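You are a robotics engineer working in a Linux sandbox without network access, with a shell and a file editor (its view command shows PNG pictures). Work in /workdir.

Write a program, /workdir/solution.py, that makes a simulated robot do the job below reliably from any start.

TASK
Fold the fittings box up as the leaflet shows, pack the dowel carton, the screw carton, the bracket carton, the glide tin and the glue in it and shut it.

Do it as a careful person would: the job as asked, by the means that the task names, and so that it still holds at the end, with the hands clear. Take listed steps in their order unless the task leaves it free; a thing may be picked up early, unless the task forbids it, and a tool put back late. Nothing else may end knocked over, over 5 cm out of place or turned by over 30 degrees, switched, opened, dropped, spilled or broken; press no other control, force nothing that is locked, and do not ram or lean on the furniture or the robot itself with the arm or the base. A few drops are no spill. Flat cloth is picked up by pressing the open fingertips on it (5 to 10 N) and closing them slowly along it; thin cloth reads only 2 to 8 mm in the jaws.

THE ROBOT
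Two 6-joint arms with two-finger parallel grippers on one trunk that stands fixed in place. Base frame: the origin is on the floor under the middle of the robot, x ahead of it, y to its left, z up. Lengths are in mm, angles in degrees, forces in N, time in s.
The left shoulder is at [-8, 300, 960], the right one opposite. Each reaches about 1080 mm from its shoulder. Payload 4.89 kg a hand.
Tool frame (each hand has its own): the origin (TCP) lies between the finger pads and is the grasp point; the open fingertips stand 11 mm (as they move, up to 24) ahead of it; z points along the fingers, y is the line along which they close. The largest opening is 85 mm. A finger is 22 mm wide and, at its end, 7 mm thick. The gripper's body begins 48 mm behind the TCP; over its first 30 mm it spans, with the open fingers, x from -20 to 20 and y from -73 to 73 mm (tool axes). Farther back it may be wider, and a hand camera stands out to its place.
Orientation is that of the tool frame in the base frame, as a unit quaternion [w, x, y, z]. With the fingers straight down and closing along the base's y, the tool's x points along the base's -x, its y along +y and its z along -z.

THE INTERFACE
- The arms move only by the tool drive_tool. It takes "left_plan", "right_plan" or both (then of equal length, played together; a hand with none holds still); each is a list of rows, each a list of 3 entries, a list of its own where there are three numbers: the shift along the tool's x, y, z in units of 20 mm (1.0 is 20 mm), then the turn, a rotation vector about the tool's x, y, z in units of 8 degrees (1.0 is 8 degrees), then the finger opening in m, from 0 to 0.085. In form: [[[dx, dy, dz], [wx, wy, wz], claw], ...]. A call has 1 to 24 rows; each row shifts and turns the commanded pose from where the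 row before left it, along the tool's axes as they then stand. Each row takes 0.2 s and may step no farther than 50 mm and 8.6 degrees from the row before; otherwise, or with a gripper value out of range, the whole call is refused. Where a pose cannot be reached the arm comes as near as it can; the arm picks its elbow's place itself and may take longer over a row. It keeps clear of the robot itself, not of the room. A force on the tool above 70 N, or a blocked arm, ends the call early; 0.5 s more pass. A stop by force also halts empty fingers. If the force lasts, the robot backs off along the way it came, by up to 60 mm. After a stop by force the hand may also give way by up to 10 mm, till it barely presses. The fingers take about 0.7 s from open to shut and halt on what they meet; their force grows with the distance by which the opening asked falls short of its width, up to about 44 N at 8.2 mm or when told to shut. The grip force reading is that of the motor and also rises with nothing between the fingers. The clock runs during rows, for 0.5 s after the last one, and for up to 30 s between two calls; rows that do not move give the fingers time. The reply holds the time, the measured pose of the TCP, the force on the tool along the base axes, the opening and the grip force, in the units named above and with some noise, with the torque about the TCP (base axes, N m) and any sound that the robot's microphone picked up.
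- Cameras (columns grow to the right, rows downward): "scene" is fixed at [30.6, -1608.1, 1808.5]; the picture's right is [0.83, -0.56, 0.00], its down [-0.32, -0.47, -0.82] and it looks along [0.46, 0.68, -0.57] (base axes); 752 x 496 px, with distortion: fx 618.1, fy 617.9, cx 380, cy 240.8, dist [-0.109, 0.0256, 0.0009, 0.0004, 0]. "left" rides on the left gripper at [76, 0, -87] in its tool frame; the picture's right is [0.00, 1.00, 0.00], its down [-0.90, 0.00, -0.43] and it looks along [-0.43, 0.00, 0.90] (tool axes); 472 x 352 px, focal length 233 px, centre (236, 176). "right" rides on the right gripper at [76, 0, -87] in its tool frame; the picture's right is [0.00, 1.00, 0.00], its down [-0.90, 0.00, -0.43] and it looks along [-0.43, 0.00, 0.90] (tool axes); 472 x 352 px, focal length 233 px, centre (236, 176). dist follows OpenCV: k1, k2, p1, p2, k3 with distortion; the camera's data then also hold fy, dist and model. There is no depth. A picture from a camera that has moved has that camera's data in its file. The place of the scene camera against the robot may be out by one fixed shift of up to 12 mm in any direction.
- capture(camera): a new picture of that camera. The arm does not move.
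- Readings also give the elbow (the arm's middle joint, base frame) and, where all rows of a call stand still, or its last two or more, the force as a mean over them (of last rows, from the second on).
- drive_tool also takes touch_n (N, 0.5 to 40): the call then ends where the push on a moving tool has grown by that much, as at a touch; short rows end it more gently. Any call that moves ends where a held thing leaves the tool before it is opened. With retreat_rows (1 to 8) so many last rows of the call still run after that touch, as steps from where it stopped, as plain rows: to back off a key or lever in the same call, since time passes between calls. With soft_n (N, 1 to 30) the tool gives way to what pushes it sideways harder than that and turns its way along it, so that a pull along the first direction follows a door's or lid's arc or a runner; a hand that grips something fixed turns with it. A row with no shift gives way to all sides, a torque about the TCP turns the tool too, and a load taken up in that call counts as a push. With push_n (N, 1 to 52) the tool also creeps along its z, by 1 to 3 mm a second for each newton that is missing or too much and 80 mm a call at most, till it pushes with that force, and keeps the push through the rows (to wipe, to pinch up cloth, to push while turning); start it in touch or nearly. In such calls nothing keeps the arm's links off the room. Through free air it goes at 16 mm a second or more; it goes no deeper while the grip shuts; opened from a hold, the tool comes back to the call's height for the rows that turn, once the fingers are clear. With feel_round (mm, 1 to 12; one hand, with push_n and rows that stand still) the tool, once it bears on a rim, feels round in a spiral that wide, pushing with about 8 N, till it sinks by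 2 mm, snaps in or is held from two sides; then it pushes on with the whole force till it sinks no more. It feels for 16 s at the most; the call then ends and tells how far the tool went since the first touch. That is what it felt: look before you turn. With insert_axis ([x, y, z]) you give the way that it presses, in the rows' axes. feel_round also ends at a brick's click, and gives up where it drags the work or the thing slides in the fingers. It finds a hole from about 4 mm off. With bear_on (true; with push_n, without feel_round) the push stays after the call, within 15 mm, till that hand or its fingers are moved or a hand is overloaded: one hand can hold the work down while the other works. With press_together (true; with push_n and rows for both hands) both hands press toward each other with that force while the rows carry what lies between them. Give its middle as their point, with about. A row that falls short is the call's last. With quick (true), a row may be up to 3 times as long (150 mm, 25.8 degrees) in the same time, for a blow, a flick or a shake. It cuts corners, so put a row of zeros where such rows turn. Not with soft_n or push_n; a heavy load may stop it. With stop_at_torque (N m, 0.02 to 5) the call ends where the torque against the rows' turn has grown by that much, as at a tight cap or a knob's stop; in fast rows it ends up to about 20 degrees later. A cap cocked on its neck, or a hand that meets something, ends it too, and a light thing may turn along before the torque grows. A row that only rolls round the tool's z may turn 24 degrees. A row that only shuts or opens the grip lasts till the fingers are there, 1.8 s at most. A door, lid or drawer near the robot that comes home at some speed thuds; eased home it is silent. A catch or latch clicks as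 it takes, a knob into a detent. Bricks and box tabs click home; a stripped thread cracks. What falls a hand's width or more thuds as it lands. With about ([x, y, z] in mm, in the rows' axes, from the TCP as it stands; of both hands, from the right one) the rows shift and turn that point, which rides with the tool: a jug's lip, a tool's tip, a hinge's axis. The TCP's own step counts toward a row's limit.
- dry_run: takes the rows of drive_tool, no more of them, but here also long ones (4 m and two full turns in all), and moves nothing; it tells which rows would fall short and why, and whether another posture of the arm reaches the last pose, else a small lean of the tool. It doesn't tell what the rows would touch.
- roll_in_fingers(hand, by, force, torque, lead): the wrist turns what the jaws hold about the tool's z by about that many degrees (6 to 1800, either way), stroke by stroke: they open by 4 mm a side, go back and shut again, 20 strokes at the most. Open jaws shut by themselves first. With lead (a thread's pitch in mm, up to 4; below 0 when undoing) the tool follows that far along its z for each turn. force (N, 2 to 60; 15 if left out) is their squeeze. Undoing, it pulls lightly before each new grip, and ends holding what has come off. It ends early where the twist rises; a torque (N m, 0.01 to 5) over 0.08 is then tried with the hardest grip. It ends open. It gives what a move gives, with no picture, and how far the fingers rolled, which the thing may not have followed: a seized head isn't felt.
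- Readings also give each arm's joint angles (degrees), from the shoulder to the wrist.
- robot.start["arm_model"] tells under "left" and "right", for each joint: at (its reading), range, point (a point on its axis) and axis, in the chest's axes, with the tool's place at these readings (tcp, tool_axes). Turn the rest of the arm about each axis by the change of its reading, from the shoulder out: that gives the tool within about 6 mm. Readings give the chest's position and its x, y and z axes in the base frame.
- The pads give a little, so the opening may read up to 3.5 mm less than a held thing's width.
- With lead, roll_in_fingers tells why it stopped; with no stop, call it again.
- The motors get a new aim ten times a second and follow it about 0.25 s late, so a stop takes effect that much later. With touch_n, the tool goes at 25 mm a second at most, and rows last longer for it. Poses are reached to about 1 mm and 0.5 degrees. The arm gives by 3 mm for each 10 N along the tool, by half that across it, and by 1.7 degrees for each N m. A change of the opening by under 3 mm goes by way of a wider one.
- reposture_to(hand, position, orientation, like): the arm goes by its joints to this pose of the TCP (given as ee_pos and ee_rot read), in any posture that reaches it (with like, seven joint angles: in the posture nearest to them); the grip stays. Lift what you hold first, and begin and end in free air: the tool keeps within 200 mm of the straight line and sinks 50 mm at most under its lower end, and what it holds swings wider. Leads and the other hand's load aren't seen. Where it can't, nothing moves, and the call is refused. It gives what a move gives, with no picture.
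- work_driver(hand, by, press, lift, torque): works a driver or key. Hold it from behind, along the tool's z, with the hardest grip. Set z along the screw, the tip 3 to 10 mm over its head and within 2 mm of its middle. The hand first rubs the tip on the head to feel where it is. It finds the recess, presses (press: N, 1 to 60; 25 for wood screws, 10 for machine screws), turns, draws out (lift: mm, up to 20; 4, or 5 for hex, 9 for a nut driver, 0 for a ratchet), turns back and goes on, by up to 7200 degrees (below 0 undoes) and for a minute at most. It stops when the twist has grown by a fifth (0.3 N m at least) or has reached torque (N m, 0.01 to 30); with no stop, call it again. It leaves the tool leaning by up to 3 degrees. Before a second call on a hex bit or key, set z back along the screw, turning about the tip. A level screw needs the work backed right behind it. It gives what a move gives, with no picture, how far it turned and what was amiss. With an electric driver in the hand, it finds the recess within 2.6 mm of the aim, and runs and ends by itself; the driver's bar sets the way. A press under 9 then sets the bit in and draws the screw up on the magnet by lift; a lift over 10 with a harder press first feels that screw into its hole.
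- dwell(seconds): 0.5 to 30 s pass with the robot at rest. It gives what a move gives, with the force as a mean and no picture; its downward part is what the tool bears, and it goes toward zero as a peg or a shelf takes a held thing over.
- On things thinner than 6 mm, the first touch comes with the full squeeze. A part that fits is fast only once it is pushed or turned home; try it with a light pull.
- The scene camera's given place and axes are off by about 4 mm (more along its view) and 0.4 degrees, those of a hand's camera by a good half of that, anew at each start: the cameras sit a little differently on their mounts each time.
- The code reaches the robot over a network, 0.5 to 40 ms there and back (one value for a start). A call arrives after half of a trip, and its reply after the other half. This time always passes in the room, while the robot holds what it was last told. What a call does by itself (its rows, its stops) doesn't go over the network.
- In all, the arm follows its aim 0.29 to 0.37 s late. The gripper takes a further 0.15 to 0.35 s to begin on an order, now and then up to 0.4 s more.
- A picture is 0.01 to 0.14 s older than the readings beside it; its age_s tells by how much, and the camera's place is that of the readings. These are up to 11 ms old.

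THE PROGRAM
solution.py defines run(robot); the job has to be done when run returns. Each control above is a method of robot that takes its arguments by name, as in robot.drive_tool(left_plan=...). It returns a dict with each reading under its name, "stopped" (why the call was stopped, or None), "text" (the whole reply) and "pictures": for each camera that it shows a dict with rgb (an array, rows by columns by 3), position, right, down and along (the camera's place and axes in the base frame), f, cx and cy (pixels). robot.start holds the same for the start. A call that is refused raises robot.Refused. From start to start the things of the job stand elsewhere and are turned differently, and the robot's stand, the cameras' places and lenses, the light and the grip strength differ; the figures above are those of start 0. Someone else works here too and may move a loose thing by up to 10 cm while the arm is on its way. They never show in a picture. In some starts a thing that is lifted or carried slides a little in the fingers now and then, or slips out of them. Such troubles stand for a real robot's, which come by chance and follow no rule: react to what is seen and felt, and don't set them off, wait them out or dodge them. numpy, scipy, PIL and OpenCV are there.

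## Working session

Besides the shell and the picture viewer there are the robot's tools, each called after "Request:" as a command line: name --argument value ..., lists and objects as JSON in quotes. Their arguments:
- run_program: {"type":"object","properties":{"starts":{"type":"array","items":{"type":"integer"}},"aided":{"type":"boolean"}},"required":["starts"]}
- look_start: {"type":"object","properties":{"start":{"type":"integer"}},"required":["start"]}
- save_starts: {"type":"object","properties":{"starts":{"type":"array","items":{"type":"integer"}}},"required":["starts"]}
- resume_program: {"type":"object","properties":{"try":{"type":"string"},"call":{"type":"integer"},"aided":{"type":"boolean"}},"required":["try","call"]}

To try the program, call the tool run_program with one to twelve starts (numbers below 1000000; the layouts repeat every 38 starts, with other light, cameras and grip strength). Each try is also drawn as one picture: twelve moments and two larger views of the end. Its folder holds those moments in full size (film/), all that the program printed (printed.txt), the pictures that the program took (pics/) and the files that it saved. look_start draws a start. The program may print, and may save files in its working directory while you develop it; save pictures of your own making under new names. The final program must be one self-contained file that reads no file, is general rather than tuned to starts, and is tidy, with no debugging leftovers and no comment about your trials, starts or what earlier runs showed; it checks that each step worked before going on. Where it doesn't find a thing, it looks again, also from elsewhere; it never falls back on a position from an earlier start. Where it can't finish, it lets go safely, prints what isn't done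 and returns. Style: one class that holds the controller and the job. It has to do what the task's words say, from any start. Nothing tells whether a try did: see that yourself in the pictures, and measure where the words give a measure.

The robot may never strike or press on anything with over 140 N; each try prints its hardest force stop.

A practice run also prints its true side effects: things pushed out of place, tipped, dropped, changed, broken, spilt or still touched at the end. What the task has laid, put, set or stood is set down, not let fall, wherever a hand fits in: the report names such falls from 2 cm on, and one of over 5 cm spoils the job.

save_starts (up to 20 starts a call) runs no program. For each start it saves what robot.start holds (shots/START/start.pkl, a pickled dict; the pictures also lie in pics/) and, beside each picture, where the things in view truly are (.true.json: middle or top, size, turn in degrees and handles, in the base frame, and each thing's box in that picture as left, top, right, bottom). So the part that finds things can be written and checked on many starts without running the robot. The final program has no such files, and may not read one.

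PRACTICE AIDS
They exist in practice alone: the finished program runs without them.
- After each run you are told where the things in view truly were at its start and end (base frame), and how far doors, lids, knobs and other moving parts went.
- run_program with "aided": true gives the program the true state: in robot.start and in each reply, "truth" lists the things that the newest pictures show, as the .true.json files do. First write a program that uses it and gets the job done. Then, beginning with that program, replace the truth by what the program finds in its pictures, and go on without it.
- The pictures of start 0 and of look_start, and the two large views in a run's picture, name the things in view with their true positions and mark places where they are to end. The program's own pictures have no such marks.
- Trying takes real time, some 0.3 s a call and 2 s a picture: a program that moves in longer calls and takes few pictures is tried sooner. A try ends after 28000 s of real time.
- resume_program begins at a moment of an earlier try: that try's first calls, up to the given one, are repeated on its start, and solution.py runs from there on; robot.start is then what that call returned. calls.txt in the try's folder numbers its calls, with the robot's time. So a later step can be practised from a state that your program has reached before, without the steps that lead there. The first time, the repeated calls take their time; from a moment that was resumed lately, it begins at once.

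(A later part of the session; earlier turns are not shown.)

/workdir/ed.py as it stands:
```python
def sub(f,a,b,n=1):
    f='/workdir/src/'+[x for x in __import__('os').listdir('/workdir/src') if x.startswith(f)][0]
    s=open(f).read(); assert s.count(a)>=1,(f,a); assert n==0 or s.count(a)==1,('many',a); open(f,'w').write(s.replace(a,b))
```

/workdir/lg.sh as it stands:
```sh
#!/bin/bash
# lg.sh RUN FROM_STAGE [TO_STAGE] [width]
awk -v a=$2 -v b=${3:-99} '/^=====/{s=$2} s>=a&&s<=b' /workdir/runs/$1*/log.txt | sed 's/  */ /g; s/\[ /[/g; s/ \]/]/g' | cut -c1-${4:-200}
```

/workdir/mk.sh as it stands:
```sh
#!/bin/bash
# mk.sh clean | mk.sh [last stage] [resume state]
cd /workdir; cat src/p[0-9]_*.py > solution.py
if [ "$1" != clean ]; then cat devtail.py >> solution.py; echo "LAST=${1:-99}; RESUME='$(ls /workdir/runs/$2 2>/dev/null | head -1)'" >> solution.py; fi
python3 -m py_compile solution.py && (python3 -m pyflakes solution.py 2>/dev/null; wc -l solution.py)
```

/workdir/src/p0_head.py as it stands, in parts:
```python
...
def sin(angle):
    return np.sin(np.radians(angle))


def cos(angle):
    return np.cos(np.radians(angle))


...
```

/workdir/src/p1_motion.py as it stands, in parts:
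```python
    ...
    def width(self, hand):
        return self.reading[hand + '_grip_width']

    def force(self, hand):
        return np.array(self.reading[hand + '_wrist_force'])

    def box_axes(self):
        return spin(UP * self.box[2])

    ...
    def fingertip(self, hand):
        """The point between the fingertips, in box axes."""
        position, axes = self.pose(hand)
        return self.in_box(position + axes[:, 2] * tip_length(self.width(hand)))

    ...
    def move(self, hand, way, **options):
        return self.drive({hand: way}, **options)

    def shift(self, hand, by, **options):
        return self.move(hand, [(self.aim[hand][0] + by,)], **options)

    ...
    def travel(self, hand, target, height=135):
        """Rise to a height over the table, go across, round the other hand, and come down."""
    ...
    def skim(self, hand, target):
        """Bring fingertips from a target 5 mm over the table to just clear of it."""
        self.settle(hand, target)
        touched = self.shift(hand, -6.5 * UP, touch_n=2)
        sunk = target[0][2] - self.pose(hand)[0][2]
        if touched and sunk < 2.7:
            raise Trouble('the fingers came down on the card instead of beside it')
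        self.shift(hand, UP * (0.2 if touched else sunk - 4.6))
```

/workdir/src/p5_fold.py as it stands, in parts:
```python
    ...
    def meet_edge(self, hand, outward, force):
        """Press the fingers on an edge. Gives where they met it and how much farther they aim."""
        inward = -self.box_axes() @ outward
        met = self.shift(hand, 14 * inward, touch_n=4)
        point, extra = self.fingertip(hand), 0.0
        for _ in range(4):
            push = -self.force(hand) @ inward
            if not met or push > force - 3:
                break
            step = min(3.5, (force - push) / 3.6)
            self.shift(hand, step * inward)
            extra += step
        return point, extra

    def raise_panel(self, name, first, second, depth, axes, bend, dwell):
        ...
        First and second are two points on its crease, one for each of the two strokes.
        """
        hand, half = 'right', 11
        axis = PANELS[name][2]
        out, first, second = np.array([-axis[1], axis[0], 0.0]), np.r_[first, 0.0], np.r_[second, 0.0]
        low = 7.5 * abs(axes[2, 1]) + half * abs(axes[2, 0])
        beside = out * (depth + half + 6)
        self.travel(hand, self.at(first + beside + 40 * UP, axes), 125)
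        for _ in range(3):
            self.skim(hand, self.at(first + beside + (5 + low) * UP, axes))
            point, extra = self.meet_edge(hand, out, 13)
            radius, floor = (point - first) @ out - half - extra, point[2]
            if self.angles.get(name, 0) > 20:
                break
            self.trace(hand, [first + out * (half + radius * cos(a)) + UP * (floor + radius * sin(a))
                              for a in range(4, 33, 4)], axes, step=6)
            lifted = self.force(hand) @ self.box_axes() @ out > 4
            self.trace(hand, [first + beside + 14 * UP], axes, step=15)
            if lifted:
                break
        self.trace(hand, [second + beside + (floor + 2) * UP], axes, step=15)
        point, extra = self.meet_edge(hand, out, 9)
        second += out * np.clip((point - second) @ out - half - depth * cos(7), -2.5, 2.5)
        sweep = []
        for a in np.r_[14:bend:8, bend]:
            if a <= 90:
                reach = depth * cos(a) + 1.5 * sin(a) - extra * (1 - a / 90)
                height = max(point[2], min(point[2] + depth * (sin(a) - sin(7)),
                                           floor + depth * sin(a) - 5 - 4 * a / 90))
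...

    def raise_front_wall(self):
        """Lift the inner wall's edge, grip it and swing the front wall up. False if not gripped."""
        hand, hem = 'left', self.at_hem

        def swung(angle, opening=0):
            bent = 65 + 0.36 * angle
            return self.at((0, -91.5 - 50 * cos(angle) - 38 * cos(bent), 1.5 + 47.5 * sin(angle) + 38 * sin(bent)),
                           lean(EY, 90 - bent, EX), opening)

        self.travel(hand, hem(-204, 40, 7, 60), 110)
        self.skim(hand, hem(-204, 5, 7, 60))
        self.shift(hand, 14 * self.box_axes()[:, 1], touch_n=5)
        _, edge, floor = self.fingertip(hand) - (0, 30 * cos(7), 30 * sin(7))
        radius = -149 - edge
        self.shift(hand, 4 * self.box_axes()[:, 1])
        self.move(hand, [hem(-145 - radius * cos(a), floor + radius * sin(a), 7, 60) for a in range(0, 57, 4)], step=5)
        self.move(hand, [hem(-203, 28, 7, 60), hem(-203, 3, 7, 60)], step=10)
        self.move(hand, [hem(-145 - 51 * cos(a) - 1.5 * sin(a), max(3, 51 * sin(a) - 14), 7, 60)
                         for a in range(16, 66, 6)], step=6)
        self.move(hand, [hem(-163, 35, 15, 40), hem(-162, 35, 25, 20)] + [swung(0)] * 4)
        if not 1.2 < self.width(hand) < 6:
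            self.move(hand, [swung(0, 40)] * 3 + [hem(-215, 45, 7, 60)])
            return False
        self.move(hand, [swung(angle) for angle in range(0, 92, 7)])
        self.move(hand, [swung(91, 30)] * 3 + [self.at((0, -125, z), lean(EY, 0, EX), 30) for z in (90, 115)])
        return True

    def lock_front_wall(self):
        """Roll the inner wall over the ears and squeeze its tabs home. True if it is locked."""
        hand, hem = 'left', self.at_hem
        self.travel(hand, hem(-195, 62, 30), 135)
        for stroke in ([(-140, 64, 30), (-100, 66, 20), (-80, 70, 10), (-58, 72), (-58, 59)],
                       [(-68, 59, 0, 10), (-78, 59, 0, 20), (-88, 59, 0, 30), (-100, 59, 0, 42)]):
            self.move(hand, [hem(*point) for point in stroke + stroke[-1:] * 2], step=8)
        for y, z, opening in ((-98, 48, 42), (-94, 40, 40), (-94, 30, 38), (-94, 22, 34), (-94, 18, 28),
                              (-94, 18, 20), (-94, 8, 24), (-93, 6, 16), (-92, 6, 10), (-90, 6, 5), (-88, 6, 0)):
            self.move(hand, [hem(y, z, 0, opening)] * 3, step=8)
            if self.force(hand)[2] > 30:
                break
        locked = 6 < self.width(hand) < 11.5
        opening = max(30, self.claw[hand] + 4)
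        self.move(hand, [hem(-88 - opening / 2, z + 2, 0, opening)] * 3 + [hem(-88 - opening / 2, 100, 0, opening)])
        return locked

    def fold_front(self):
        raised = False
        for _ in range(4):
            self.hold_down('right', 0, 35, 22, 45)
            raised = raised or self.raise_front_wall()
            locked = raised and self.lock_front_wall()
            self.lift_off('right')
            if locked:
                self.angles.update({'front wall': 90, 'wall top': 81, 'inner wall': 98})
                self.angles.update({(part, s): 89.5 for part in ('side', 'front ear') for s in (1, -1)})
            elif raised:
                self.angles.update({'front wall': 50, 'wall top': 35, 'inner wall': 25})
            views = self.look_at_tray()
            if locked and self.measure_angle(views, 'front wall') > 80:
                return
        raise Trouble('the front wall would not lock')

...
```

```bash
cd /workdir && python3 - <<'E'
from ed import sub
sub('p1','''"""Bring fingertips from a target 5 mm over the table to just clear of it."""''','''"""Bring fingertips from a target 5 mm over the table down to brush it."""''')
sub('p1',"UP * (0.2 if touched else sunk - 4.6)","UP * (-0.7 if touched else sunk - 5.7)")
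sub('p5',"14 * inward, touch_n=4)","14 * inward, touch_n=6)")
sub('p5','''        self.skim(hand, hem(-204, 5, 7, 60))
        self.shift(hand, 14 * self.box_axes()[:, 1], touch_n=5)
        _, edge, floor = self.fingertip(hand) - (0, 30 * cos(7), 30 * sin(7))
        radius = -149 - edge
        self.shift(hand, 4 * self.box_axes()[:, 1])
        self.move(hand, [hem(-145 - radius * cos(a), floor + radius * sin(a), 7, 60) for a in range(0, 57, 4)], step=5)
        self.move(hand, [hem(-203, 28, 7, 60), hem(-203, 3, 7, 60)], step=10)
''','''        for _ in range(3):
            self.skim(hand, hem(-204, 5, 7, 60))
            self.shift(hand, 14 * self.box_axes()[:, 1], touch_n=7)
            _, edge, floor = self.fingertip(hand) - (0, 30 * cos(7), 30 * sin(7))
            radius = -149 - edge
            self.shift(hand, 4 * self.box_axes()[:, 1])
            self.move(hand, [hem(-145 - radius * cos(a), floor + radius * sin(a), 7, 60)
                             for a in range(0, 57, 4)], step=5)
            lifted = self.force(hand) @ self.box_axes()[:, 1] < -4
            self.move(hand, [hem(-204, 28, 7, 60), hem(-204, 3 if lifted else 8, 7, 60)], step=10)
            if lifted:
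                break
''')
s=open('src/p5_fold.py').read()
a=s.index("        self.travel(hand, hem(-195, 62, 30), 135)"); b=s.index("    def fold_front(self):")
s=s[:a]+'''        self.travel(hand, hem(-185, 38, 35, 50), 135)
        self.move(hand, [hem(-96, 38, 35, 50), hem(-95, 41, 18, 46), hem(-94, 42, 0, 42)], step=8, turn=4)
        for z, opening in ((36, 40), (28, 38), (20, 35), (12, 33)):
            self.move(hand, [hem(-94, z, 0, opening)] * 3, step=8)
            if self.force(hand)[2] > 30:
                break
        else:
            for _ in range(3):
                for y, z, opening in ((-94, 4.5, 32), (-94, 4.5, 25), (-93, 5, 17), (-91, 6.5, 9), (-88, 8, 0)):
                    self.move(hand, [hem(y, z, 0, opening)] * 3, step=8)
                if self.width(hand) > 11.5:
                    self.move(hand, [hem(-88, 12)] * 3)
                if self.width(hand) < 11.5:
                    break
        locked = 6 < self.width(hand) < 11.5
        opening = max(30, self.claw[hand] + 4)
        self.move(hand, [hem(-88 - opening / 2, z + 2, 0, opening)] * 3 + [hem(-88 - opening / 2, 100, 0, opening)])
        return locked

'''+s[b:]
open('src/p5_fold.py','w').write(s)
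E
./mk.sh 99 '050*/state7.pkl'
```

```text
1661 solution.py
```

Request:
resume_program --try "050_start10" --call 183 --aided true

```text
start 10: the program ran to its end; ended at 594 s after 106 calls; force stops 0; side effects: none; picture: runs/051_start10/film.png
truly, at the start (base frame, mm): fittings box middle [769.0, -367.0, 741.0], turned 175.0 degrees; dowel carton middle [642.0, -113.0, 753.0], turned 96.0 degrees; fittings box inside top [769.0, -368.0, 743.0], turned 175.0 degrees; screw carton middle [662.0, -17.0, 752.0], turned 71.0 degrees; bracket carton middle [939.0, -176.0, 754.0], turned 30.0 degrees; glide tin middle [781.0, -107.0, 751.0], turned 172.0 degrees; glue middle [837.0, -16.0, 750.0], turned -42.0 degrees; fittings box right side middle [642.0, -356.0, 741.0], turned to 0.0 degrees (shut 90.0, open 0.0); fittings box right back ear middle [632.0, -471.0, 741.0], turned to 0.0 degrees (shut 90.0, open 0.0); fittings box right front ear middle [653.0, -238.0, 741.0], turned to -0.0 degrees (shut 90.0, open 0.0); fittings box right lid wing middle [632.0, -587.0, 741.0], turned to 0.0 degrees (shut 90.0, open 0.0); fittings box back wall middle [758.0, -483.0, 741.0], turned to -0.0 degrees (shut 90.0, open 0.0); fittings box front wall middle [779.0, -250.0, 741.0], turned to -0.0 degrees (shut 90.0, open 0.0); fittings box wall top middle [781.0, -222.0, 741.0], turned to -0.0 degrees (shut 90.0, open 0.0); fittings box inner wall middle [784.0, -194.0, 741.0], turned to -0.0 degrees (shut 90.0, open 0.0); fittings box lid middle [749.0, -594.0, 741.0], turned to 0.0 degrees (shut 90.0, open 0.0)
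truly, at the end (base frame, mm): fittings box middle [758.0, -192.0, 741.0], turned -178.0 degrees; dowel carton middle [740.0, -875.0, 753.0], turned -33.0 degrees; fittings box inside top [758.0, -194.0, 743.0], turned -178.0 degrees; screw carton middle [646.0, -851.0, 752.0], turned -37.0 degrees; bracket carton middle [647.0, -947.0, 754.0], turned -41.0 degrees; glide tin middle [741.0, -964.0, 751.0], turned 105.0 degrees; glue middle [823.0, -843.0, 750.0], turned -29.0 degrees; fittings box lid flap middle [768.0, -527.0, 742.0], turned to 0.0 degrees (shut 90.0, open 0.0); fittings box right lid wing middle [648.0, -427.0, 742.0], turned to 0.1 degrees (shut 90.0, open 0.0); fittings box lid middle [765.0, -420.0, 742.0], turned to -0.2 degrees (shut 90.0, open 0.0); fittings box inner wall middle [755.0, -84.0, 810.0], turned to 7.1 degrees (shut 90.0, open 0.0); fittings box wall top middle [755.0, -72.0, 785.0], turned to 56.8 degrees (shut 90.0, open 0.0); fittings box right back ear middle [687.0, -287.0, 767.0], turned to 81.2 degrees (shut 90.0, open 0.0); fittings box left lid wing middle [881.0, -420.0, 742.0], turned to 0.0 degrees (shut 90.0, open 0.0); fittings box right front ear middle [683.0, -105.0, 767.0], turned to 87.3 degrees (shut 90.0, open 0.0); fittings box back wall middle [761.0, -309.0, 742.0], turned to 0.2 degrees (shut 90.0, open 0.0)
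truly, parts that move: fittings box right side turns from 90 (shut) to 0 (open) degrees: 0 at the start, 0 to 151.8 on the way, 89.8 at the end; fittings box right back ear turns from 90 (shut) to 0 (open) degrees: 0 at the start, -48.8 to 156.8 on the way, 81.2 at the end; fittings box right front ear turns from 90 (shut) to 0 (open) degrees: -0 at the start, -48.9 to 153.1 on the way, 87.3 at the end; fittings box right lid wing turns from 90 (shut) to 0 (open) degrees: 0 at the start, 0 to 0.1 on the way, 0.1 at the end; fittings box back wall turns from 90 (shut) to 0 (open) degrees: -0 at the start, -0 to 2.3 on the way, 0.2 at the end; fittings box front wall turns from 90 (shut) to 0 (open) degrees: -0 at the start, -0.1 to 93.6 on the way, 52.8 at the end; fittings box wall top turns from 90 (shut) to 0 (open) degrees: -0 at the start, -0 to 97.3 on the way, 56.8 at the end; fittings box inner wall turns from 90 (shut) to 0 (open) degrees: -0 at the start, -0.3 to 18.6 on the way, 7.1 at the end
[7:184@390s] Stopped: the front wall would not lock.
Not done: raise and lock the front wall; crease the flap and the wings; raise the back wall; turn the box; pack the fittings; shut the box.
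```

```bash
cd /workdir; ./lg.sh 051 7 7 220 | grep -v "hold_down\|meet_edge\|make_way\|LOOK\|lift_off" | sed 's/fold_front\///; s/_front_wall//; s/[RL]be[0-9]* //g; s/| 7[0-9][0-9]/|/' | sed -n '5,40p'
```

```text
194 407s raise/skim L[-0.9 -174.8 4.2] F[-0.3 1. 0.3] w60.1 | -157 182 Rs88 Ls83 Rfe79 Lfe75 TOUCH
195 408s raise/skim L[-0.9 -174.6 4.1] F[-0.2 -1.6 2.4] w60.1 | -157 182 Rs88 Ls83 Rfe79 Lfe75 
196 409s raise L[-0.1 -165.8 3.9] F[-0.2 -1.9 1.5] w60.6 | -157 182 Rs88 Ls83 Rfe79 Lfe75 TOUCH
197 410s raise L[-0.3 -164.8 3.9] F[2.3 -8.9 0.2] w61.1 | -157 181 Rs88 Ls83 Rfe79 Lfe75 
198 413s raise L[-0.9 -143.8 45.4] F[3.8 -10.2 6.7] w61.2 | -157 181 Rs88 Ls83 Rfe79 Lfe75 wt35 iw18 
199 415s raise L[-0.7 -173.2 5.8] F[0.1 -0.1 0.] w59.8 | -157 181 Rs88 Ls83 Rfe79 Lfe75 wt13 iw5 
200 418s raise L[-1.5 -139.6 36.5] F[0.3 -5.3 2.8] w60.8 | -158 181 Rs88 Ls83 Rfe79 Lfe75 wt40 iw18 
201 420s raise L[-0.5 -154.1 34.8] F[-0.6 6.6 -0.6] w3.4 | -158 181 Rs88 Ls83 Rfe79 Lfe75 fw11 wt36 iw16 
202 423s raise L[-0.2 -86. 86.2] F[1. -3.5 -10.8] w2.6 | -157 181 Rs84 Ls80 Rfe89 Lfe89 fw89 wt8 bw2 
203 426s raise L[0.3 -124.2 114.8] F[0. 0.1 -1.] w30.2 | -157 181 Rs84 Ls80 Rfe80 Lfe76 fw43 wt17 iw6 
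204 428s lock L[-2.1 -164.5 51.9] F[-0.4 0.2 -0.8] w49.9 | -157 181 Rs84 Ls80 Rfe79 Lfe75 fw39 wt16 iw6 
205 434s lock L[-0.9 -71.7 41.6] F[-2. -2.6 1.4] w43.1 | -158 181 Rs82 Ls78 Rfe89 Lfe90 fw88 wt17 iw6 
206 436s lock L[-1. -72.9 36.2] F[-0.6 -2.6 1.8] w40.1 | -158 181 Rs82 Ls78 Rfe89 Lfe90 fw89 wt17 iw6 
207 438s lock L[-1.6 -73.1 31.9] F[-0.4 -2.5 7.5] w39.3 | -158 181 Rs82 Ls78 Rfe89 Lfe90 fw89 wt16 iw6 
208 439s lock L[-1.8 -74.3 31.2] F[3. -3.9 21.5] w37.1 | -158 181 Rs82 Ls78 Rfe89 Lfe90 fw89 wt15 iw6 
209 440s lock L[-2. -75.7 31.] F[4.9 -3.8 33.9] w34.9 | -158 181 Rs82 Ls78 Rfe89 Lfe90 fw89 wt15 iw6 
210 442s lock L[-0.1 -85.6 99.] F[0.1 -0. 0.4] w37.6 | -158 181 Rs82 Ls78 Rfe86 Lfe84 fw71 wt19 iw6 
213 451s look_at_tray/inspect R[9. -2.3 276.3] F[0. 0.8 -0.3] w0.0 | -175 181 Rs82 Ls78 Rfe80 Lfe77 fw49 wt17 iw6 
 = fit_box n=183 ('side', -1):79 ('side', 1):83
 = locate True [756.4 -175.4 181.6] err[-0.6 -0.4 0.6]
221 465s lock L[-0.8 -161.2 53.6] F[0.4 0.1 0.7] w50.3 | -175 181 Rs82 Ls78 Rfe79 Lfe75 fw38 wt15 iw3 
222 470s lock L[-0.2 -70.8 42.3] F[1.2 -4. 0.4] w42.6 | -175 181 Rs81 Ls77 Rfe92 Lfe92 fw91 wt13 iw4 
223 471s lock L[-1. -71.7 37.6] F[-0.6 -4.4 2.7] w40.1 | -175 181 Rs81 Ls77 Rfe95 Lfe93 fw91 wt13 iw4 
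224 473s lock L[-1.2 -72.9 32.6] F[3.1 -5.1 9.2] w39.3 | -175 181 Rs81 Ls77 Rfe91 Lfe92 fw90 wt14 iw5 
225 474s lock L[-1.3 -74.2 31.9] F[4.6 -5.9 21.6] w36.5 | -175 181 Rs81 Ls77 Rfe92 Lfe92 fw91 wt13 iw4 
226 475s lock L[-1.6 -74.5 31.7] F[6.6 -5.7 34.2] w35.9 | -175 181 Rs81 Ls77 Rfe92 Lfe92 fw91 wt13 iw4 
227 478s lock L[-1.2 -83.9 101.2] F[1. -0.4 1.] w37.3 | -175 181 Rs81 Ls77 Rfe86 Lfe84 fw71 wt20 iw6 
230 487s look_at_tray/inspect R[12.3 -0.5 273.5] F[0.6 0.5 0.2] w0.0 | -191 182 Rs81 Ls77 Rfe80 Lfe77 fw51 wt18 iw6 
 = fit_box n=201 ('back ear', -1):71 ('side', -1):78 ('side', 1):81 front wall:45 wall top:30 inner wall:21
 = locate True [757.8 -191. 181.6] err[-0.2 0. -0.4]
238 501s lock L[0.2 -161.5 57.7] F[-2.8 -3.9 5.7] w51.0 | -191 182 Rs81 Ls77 Rfe79 Lfe75 fw20 wt49 iw19 
239 506s lock L[-1.3 -70.6 46.3] F[-1. -3.2 -0.4] w42.9 | -191 182 Rs80 Ls77 Rfe94 Lfe95 fw91 wt24 iw5 stopped in row 20 (left hand): the held thing left the tool; the comma
240 507s lock L[0.7 -73.1 41.4] F[-1.3 -2.7 -0.9] w42.5 | -191 182 Rs80 Ls77 Rfe89 Lfe90 fw87 wt24 iw5 
241 509s lock L[0.1 -73.8 36.2] F[-1.4 -2.3 0.3] w40.6 | -191 182 Rs80 Ls77 Rfe89 Lfe90 fw88 wt24 iw5 
242 511s lock L[0.5 -75. 31.3] F[-1. -3.4 6.4] w38.5 | -191 182 Rs80 Ls77 Rfe89 Lfe89 fw87 wt21 iw4 
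243 512s lock L[0.1 -76. 31.1] F[1. -2.9 18.3] w36.3 | -191 182 Rs80 Ls77 Rfe89 Lfe89 fw87 wt20 iw4 
```

```bash
cd /workdir; ls; ls runs | tail -5; wc -l src/*; cat src/p5_fold.py
```

```text
__pycache__
base.py
dev.py
devtail.py
ed.py
geo.py
kin.py
lg.sh
mk.sh
ov.py
pics
runs
shots
solution.py
src
start0
ta.py
tp.py
tv.py
tv2.py
v
047_start10
048_start10
049_start10
050_start10
051_start10
  298 src/p0_head.py
  154 src/p1_motion.py
  331 src/p2_vision.py
  120 src/p3_plan.py
  282 src/p4_items.py
  407 src/p5_fold.py
 1592 total

    # ---------------------------------------------------------------- folding

    def meet_edge(self, hand, outward, force):
        """Press the fingers on an edge. Gives where they met it and how much farther they aim."""
        inward = -self.box_axes() @ outward
        met = self.shift(hand, 14 * inward, touch_n=6)
        point, extra = self.fingertip(hand), 0.0
        for _ in range(4):
            push = -self.force(hand) @ inward
            if not met or push > force - 3:
                break
            step = min(3.5, (force - push) / 3.6)
            self.shift(hand, step * inward)
            extra += step
        return point, extra

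    def raise_panel(self, name, first, second, depth, axes, bend, dwell):
        """Lift a flat panel by its edge, get beneath it and bend it past where it is to stay.

        First and second are two points on its crease, one for each of the two strokes.
        """
        hand, half = 'right', 11
        axis = PANELS[name][2]
        out, first, second = np.array([-axis[1], axis[0], 0.0]), np.r_[first, 0.0], np.r_[second, 0.0]
        low = 7.5 * abs(axes[2, 1]) + half * abs(axes[2, 0])
        beside = out * (depth + half + 6)
        self.travel(hand, self.at(first + beside + 40 * UP, axes), 125)
        for _ in range(3):
            self.skim(hand, self.at(first + beside + (5 + low) * UP, axes))
            point, extra = self.meet_edge(hand, out, 13)
            radius, floor = (point - first) @ out - half - extra, point[2]
            if self.angles.get(name, 0) > 20:
                break
            self.trace(hand, [first + out * (half + radius * cos(a)) + UP * (floor + radius * sin(a))
                              for a in range(4, 33, 4)], axes, step=6)
            lifted = self.force(hand) @ self.box_axes() @ out > 4
            self.trace(hand, [first + beside + 14 * UP], axes, step=15)
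            if lifted:
                break
        self.trace(hand, [second + beside + (floor + 2) * UP], axes, step=15)
        point, extra = self.meet_edge(hand, out, 9)
        second += out * np.clip((point - second) @ out - half - depth * cos(7), -2.5, 2.5)
        sweep = []
        for a in np.r_[14:bend:8, bend]:
            if a <= 90:
                reach = depth * cos(a) + 1.5 * sin(a) - extra * (1 - a / 90)
                height = max(point[2], min(point[2] + depth * (sin(a) - sin(7)),
                                           floor + depth * sin(a) - 5 - 4 * a / 90))
            else:
                reach = (depth - 9) * cos(a) + 1.5 * sin(a)
                height = floor + 1.5 + (depth - 9) * sin(a) - 1.5 * cos(a)
            sweep.append(second + out * (reach + half) + UP * height)
        self.trace(hand, sweep + sweep[-1:] * 2, axes, step=9)
        if dwell:
            self.wait(dwell)
        self.trace(hand, sweep[:4:-1][2::2] + [second + out * (depth + 5) + 100 * UP], axes, step=15)

    def outward_lean(self, hand, x, y):
        """Upright tool axes, in box axes, or leaning outward if the point is far off."""
        out = placed((x, y, 0), self.box)[:2] - ARM_FOOT[hand]
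        return lean(unit(np.r_[out, 0]) @ self.box_axes(),
                    np.clip((np.linalg.norm(out) - 885) / 4.2, 0, 24), EX)

    def bend_ear(self, hand, name, axes, side, start, bend, dwell=0):
        """Swing an ear inward with the side of the shut fingers."""
        s, end = name[1], EY if name[0] == 'back ear' else -EY
        up_side, inward = np.array([s * cos(side), 0, sin(side)]), np.array([-s * sin(side), 0, cos(side)])
        root, sweep = np.array([101.5 * s, 0, 1.5]) + 88.2 * end + 26 * up_side, []
        for a in np.r_[start:bend:12, bend]:
            along = end * cos(a) + inward * sin(a)
            behind = unit((end * sin(a) - inward * cos(a)) * (1, 1, 0))
            point = root + 38 * along + behind * (1.5 + np.abs(behind @ axes[:, :2]) @ (11, 7.5))
            sweep.append(np.r_[point[:2], 8 + 11 * np.hypot(*axes[:2, 2]) + max(3, 38 * along[2])])
        self.travel(hand, self.at(np.r_[sweep[0][:2], 62], axes), 105)
        if self.trace(hand, sweep[:1], axes, touch_n=5):
            raise Trouble('the fingers came down on the ear instead of beside it')
        self.trace(hand, sweep + sweep[-1:] * (2 + 5 * dwell), axes, step=10)
        back = sweep[::-1][1:7]
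        self.trace(hand, back + [np.r_[back[-1][:2], 85]], axes, step=15)

    def fold_panels(self, what, rests, holder, hold, work, look):
        """Fold panels while the other hand holds the box, till each is seen to stay up."""
        todo, before = list(rests), {name: self.angles.get(name, 0) for name in rests}
        for _ in range(3):
            self.make_way(*(('right', 330) if holder == 'left' else ('left', -340)))
            self.hold_down(holder, *hold)
            for name in todo:
                try:
                    work(name)
                except Trouble:
                    self.shift(other_hand(holder), 70 * UP)
            self.lift_off(holder)
            self.angles.update(rests)
            views = look()
            self.angles.update({name: self.measure_angle(views, name, 2 * before[name]) for name in rests})
            todo = [name for name in rests if self.angles[name] < rests[name] - 22]
            if not todo:
                self.angles.update(rests)
                return
        raise Trouble(f'the {what} would not stay up')

    def make_way(self, hand, y):
        """Wait above the table beyond an end of the box."""
        self.travel(hand, (placed((20, y, 170), self.box), FINGERS_DOWN, 0))

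    def look_at_tray(self, y=0):
        self.make_way('left', y - 350)
        return self.inspect(0, y, 300)

    def fold_sides(self):
        def work(name):
            x = 101.5 * name[1]
            self.raise_panel(name, (x, -20), (x, 25), 50, self.outward_lean('right', 1.7 * x, 0), 158, 8)

        self.angles.update({(ear, s): -20 for ear in ('front ear', 'back ear') for s in (1, -1)})
        self.fold_panels('sides', {('side', -1): 90, ('side', 1): 90}, 'left', (0, -55, 12, 45), work,
                         self.look_at_tray)

    def fold_back_ears(self):
        self.fold_panels('back ears', {('back ear', 1): 74, ('back ear', -1): 74}, 'left', (0, -55, 12, 25),
                         lambda name: self.bend_ear('right', name, lean(EY, 0, EX), 88, -50, 150),
                         self.look_at_tray)

    def fold_front_ears(self):
        def work(name):
            self.bend_ear('left', name, self.outward_lean('left', 140 * name[1], -110), 88, -50, 150)

        self.angles.update({('side', s): 86 for s in (1, -1)})
        self.fold_panels('front ears', {('front ear', -1): 75, ('front ear', 1): 75}, 'right',
                         (0, 35, 22, 25), work, self.look_at_tray)

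    def at_hem(self, y, z, slant=0, opening=0):
        """The left hand's target with the tip of its outer finger at a point before the box."""
        return self.at((0, y + opening / 2 * cos(slant), z + opening / 2 * sin(slant)),
                       lean(EY, slant, EX), opening)

    def raise_front_wall(self):
        """Lift the inner wall's edge, grip it and swing the front wall up. False if not gripped."""
        hand, hem = 'left', self.at_hem

        def swung(angle, opening=0):
            bent = 65 + 0.36 * angle
            return self.at((0, -91.5 - 50 * cos(angle) - 38 * cos(bent), 1.5 + 47.5 * sin(angle) + 38 * sin(bent)),
                           lean(EY, 90 - bent, EX), opening)

        self.travel(hand, hem(-204, 40, 7, 60), 110)
        for _ in range(3):
            self.skim(hand, hem(-204, 5, 7, 60))
            self.shift(hand, 14 * self.box_axes()[:, 1], touch_n=7)
            _, edge, floor = self.fingertip(hand) - (0, 30 * cos(7), 30 * sin(7))
            radius = -149 - edge
            self.shift(hand, 4 * self.box_axes()[:, 1])
            self.move(hand, [hem(-145 - radius * cos(a), floor + radius * sin(a), 7, 60)
                             for a in range(0, 57, 4)], step=5)
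            lifted = self.force(hand) @ self.box_axes()[:, 1] < -4
            self.move(hand, [hem(-204, 28, 7, 60), hem(-204, 3 if lifted else 8, 7, 60)], step=10)
            if lifted:
                break
        self.move(hand, [hem(-145 - 51 * cos(a) - 1.5 * sin(a), max(3, 51 * sin(a) - 14), 7, 60)
                         for a in range(16, 66, 6)], step=6)
        self.move(hand, [hem(-163, 35, 15, 40), hem(-162, 35, 25, 20)] + [swung(0)] * 4)
        if not 1.2 < self.width(hand) < 6:
            self.move(hand, [swung(0, 40)] * 3 + [hem(-215, 45, 7, 60)])
            return False
        self.move(hand, [swung(angle) for angle in range(0, 92, 7)])
        self.move(hand, [swung(91, 30)] * 3 + [self.at((0, -125, z), lean(EY, 0, EX), 30) for z in (90, 115)])
        return True

    def lock_front_wall(self):
        """Roll the inner wall over the ears and squeeze its tabs home. True if it is locked."""
        hand, hem = 'left', self.at_hem
        self.travel(hand, hem(-185, 38, 35, 50), 135)
        self.move(hand, [hem(-96, 38, 35, 50), hem(-95, 41, 18, 46), hem(-94, 42, 0, 42)], step=8, turn=4)
        for z, opening in ((36, 40), (28, 38), (20, 35), (12, 33)):
            self.move(hand, [hem(-94, z, 0, opening)] * 3, step=8)
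            if self.force(hand)[2] > 30:
                break
        else:
            for _ in range(3):
                for y, z, opening in ((-94, 4.5, 32), (-94, 4.5, 25), (-93, 5, 17), (-91, 6.5, 9), (-88, 8, 0)):
                    self.move(hand, [hem(y, z, 0, opening)] * 3, step=8)
                if self.width(hand) > 11.5:
                    self.move(hand, [hem(-88, 12)] * 3)
                if self.width(hand) < 11.5:
                    break
        locked = 6 < self.width(hand) < 11.5
        opening = max(30, self.claw[hand] + 4)
        self.move(hand, [hem(-88 - opening / 2, z + 2, 0, opening)] * 3 + [hem(-88 - opening / 2, 100, 0, opening)])
        return locked

    def fold_front(self):
        raised = False
        for _ in range(4):
            self.hold_down('right', 0, 35, 22, 45)
            raised = raised or self.raise_front_wall()
            locked = raised and self.lock_front_wall()
            self.lift_off('right')
            if locked:
                self.angles.update({'front wall': 90, 'wall top': 81, 'inner wall': 98})
                self.angles.update({(part, s): 89.5 for part in ('side', 'front ear') for s in (1, -1)})
            elif raised:
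                self.angles.update({'front wall': 50, 'wall top': 35, 'inner wall': 25})
            views = self.look_at_tray()
            if locked and self.measure_angle(views, 'front wall') > 80:
                return
        raise Trouble('the front wall would not lock')

    def slide_tray(self, pose):
        """Take the box by its front wall and slide it to a pose."""
        upright = lean(EY, 0, EX)
        self.travel('left', self.at((0, -88, 62), upright, 30), 125)
        self.move('left', [self.at((0, -88, 22), upright, 30)], touch_n=8)
        self.grip('left', 0)
        gripped = 6 < self.width('left') < 12
        if gripped:
            self.box = np.array(pose, float)
            self.move('left', [self.at((0, -88, 22), upright)], step=10, turn=5)
        self.grip('left', 30)
        self.shift('left', 90 * UP)
        return gripped

    def place_tray(self, pose, look):
        for _ in range(3):
            self.slide_tray(pose)
            look()
            if np.linalg.norm((self.box - pose)[:2]) < 12 and abs(wrap(self.box[2] - pose[2])) < 4:
                return
        raise Trouble('the box could not be slid to where it is needed')

    def crease_lid(self):
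        """Bend the flap well past upright and the wings less far, so that they stay springy."""
        def look():
            return self.look_at_tray(140)

        def work(name):
            if name == 'flap':
                self.raise_panel(name, (-20, 314.5), (20, 314.5), 42, lean(EY, 0, EY), 170, 8)
            else:
                x = 97.2 * name[1]
                self.raise_panel(name, (x, 240), (x, 270), 42, lean(EY, 0, EX), 115, 0)

        self.make_way('right', 330)
        self.place_tray((self.work_pose()[0], -70, 180), look)
        self.fold_panels('flap and wings', {'flap': 101, ('wing', -1): 57, ('wing', 1): 57}, 'left',
                         (0, 200, 22, 45), work, look)

    def raise_back_wall(self):
        """Take the lid by a wing, crease it and the back wall, and leave both leaning back."""
        def swung(wall, lid, opening=0, out=0, up=0):
            return self.at(on_lid((97.2 + out, 235, 15 + up), wall, lid), lean(EY, wall + lid - 48, -EY), opening)

        self.travel('right', swung(0, 0, 50, 8, 70), 140)
        self.move('right', [swung(0, 0, 50, 8), swung(0, 0, 30)] + [swung(0, 0)] * 4)
        if not 1.2 < self.width('right') < 6:
            self.move('right', [swung(0, 0, 50, 8)] * 3 + [swung(0, 0, 50, 8, 70)])
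            return False
        self.move('right', [swung(0, lid) for lid in range(0, 61, 5)]
                  + [swung(wall, 60 - wall * 5 / 9) for wall in range(0, 91, 6)])
        self.wait(4)
        self.move('right', [swung(wall, 22) for wall in (80, 70, 60, 50, 45)])
        self.move('right', [swung(45, 22, 44, 8)] * 3 + [swung(45, 22, 44, 8, 60)])
        self.trace('right', [(60, 150, 300)], lean(EY, 0, -EY), 44)
        return True

    def fold_back(self):
        for attempt in range(3):
            self.hold_down('left', -30, -30, 24, 30)
            for s in (1, -1) * (attempt == 0):
                self.bend_ear('right', ('back ear', s), lean(-EY, 12, EX), 89, 50, 160, 2)
                self.angles['back ear', s] = 88
            raised = self.raise_back_wall()
            self.lift_off('left')
            if raised:
                self.angles.update({'back wall': 39, 'lid': 24})
            self.make_way('left', -340)
            views = self.inspect(0, 40, 320, slack=6)
            if raised and self.measure_angle(views, 'back wall') > 20:
                return
        raise Trouble('the back wall could not be raised')

    def turn_tray(self):
        """Turn the box so that its lid is toward the robot and out of the items' way."""
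        def look():
            self.rest('left', 260)
            self.inspect(-20, -10, 300, 90, 6)
            self.rest('right', 300)

        self.place_tray((max(725, self.edge + 110), -70, 90), look)

    # ---------------------------------------------------------------- shutting

    def behind_lid(self, wall, lid, x, up=135, gap=0):
        """The right hand's target with one finger behind the lid and one round a wing at x."""
        slope = max(140, wall + lid)
        along, inner = np.array([0, cos(slope), sin(slope)]), np.array([0, -sin(slope), cos(slope)])
        pointing, opening = inner * cos(20) + EX * sin(20), 85
        finger = on_lid((x + opening * cos(20), 141.5 + up, gap), wall, lid)
        return self.at(finger + (inner * sin(20) - EX * cos(20)) * opening / 2,
                       frame(pointing, np.cross(pointing, -along)), opening)

    def beside_wing(self, wall, lid, x):
        """The left hand's target with its shut fingers against the other wing at x."""
        slope = max(135, wall + lid)
        along, inner = np.array([0, cos(slope), sin(slope)]), np.array([0, -sin(slope), cos(slope)])
        pointing = inner * cos(25) - EX * sin(25)
        return self.at(on_lid((x + 7.5 * cos(25), 271.5, 30), wall, lid), frame(pointing, np.cross(pointing, -along)))

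    def tuck_wings(self):
        """Raise the lid, pinch its wings in and lead them down between the sides."""
        right, left = self.behind_lid, self.beside_wing
        wall, lid = self.angles['back wall'], self.angles['lid']
        behind = right(wall - 2, lid - 4, -130, 155, -22)
        self.travel('right', (placed((-220, 150, 230), self.box), *behind[1:]), 230)
        self.move('right', [(placed((-200, 255, 215), self.box),), behind])
        self.travel('left', left(88, 25, 190))
        self.move('right', [right(a, max(23, lid), -130, np.interp(a, (45, 80), (155, 138)))
                            for a in np.linspace(wall, 80, 8)], step=20)
        lid = max(26, lid)
        pinch = [(86, lid, x) for x in (160, 135, 125, 115, 105, 97, 97)]
        lower = [(87, angle, 97) for angle in np.linspace(lid + 4, 70, 9)]
        for stroke in (pinch, lower, [(87, 70, 110), (87, 70, 130)]):
            limit = 110 if stroke[0][1] == 70 else 130
            self.drive({'left': [left(*point) for point in stroke],
                        'right': [right(a, b, -min(x, limit)) for a, b, x in stroke]})
        self.move('right', [right(87, 70, -110, gap=-gap) for gap in (5, 10, 20, 40)])
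        self.trace('left', [(215, -35, 120)], self.box_axes().T @ self.aim['left'][1])
        self.rest('left', 200)

    def press_lid(self):
        """Press the lid home with one finger. True if it went down level with the walls."""
        axes = lean(-EY, 10, EY)
        self.travel('right', self.at((0, -21, 125), axes), 190)
        blocked = self.trace('right', [(0, y, z) for y, z in (
            (-23, 104), (-25, 98), (-28, 88), (-32, 70), (-35, 58), (-36, 50))], axes, touch_n=12)
        down = self.fingertip('right')[2] < 55
        if down and not blocked:
            self.wait(5)
        self.shift('right', 90 * UP)
        return down

    def shut(self):
        ajar = {'back wall': 85, 'lid': 73, ('wing', 1): 87, ('wing', -1): 87}
        for _ in range(3):
            self.inspect(-20, -10, 300, 90, 6)
            self.tuck_wings()
            self.angles.update(ajar)
            views = self.inspect(-20, 0, 280, 90)
            if self.measure_angle(views, 'lid') > 55:
                break
            self.angles.update({'back wall': 45, 'lid': 35, ('wing', 1): 57, ('wing', -1): 57})
        else:
            raise Trouble('the wings would not go into the box')
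        for _ in range(3):
            down = self.press_lid()
            self.angles.update({'back wall': 90, 'lid': 90, 'flap': 95} if down else ajar)
            views = self.inspect(-130, -20, 150, 90)
            if down and self.measure_angle(views, 'lid') > 84:
                return
        raise Trouble('the lid would not stay shut')

    # ---------------------------------------------------------------- the job

    def let_go(self):
        """Set down what is held, open the fingers and take both hands away."""
        for hand in ('right', 'left', 'right'):
            try:
                self.aim[hand] = self.pose(hand)
                if hand == 'right' and self.holding is not None:
                    self.holding = None
                    self.shift(hand, UP * (TABLE + 15 - self.aim[hand][0][2]), touch_n=3)
                if self.width(hand) > 1:
                    self.grip(hand, min(85, self.width(hand) + 14))
                self.rest(hand, 280)
            except (Trouble, self.robot.Refused) as trouble:
                print(f'The {hand} hand could not be taken away: {trouble}.')

    def steps(self):
        return [('find the box and the fittings', self.survey),
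                ('put the fittings aside', self.clear_table),
                ('bring the blank before both hands', self.bring_blank),
                ('measure the blank', self.calibrate),
                ('raise the sides', self.fold_sides),
                ('turn the back ears in', self.fold_back_ears),
                ('turn the front ears in', self.fold_front_ears),
                ('raise and lock the front wall', self.fold_front),
                ('crease the flap and the wings', self.crease_lid),
                ('raise the back wall', self.fold_back),
                ('turn the box', self.turn_tray),
                ('pack the fittings', self.pack),
                ('shut the box', self.shut)]

    def run(self):
        steps = self.steps()
        try:
            while steps:
                steps[0][1]()
                steps.pop(0)
            print('The box is folded, packed and shut.')
        except (Trouble, self.robot.Refused) as trouble:
            print(f'Stopped: {trouble}.')
            print('Not done: ' + '; '.join(label for label, _ in steps) + '.')
        self.let_go()


def run(robot):
    BoxPacker(robot).run()
```

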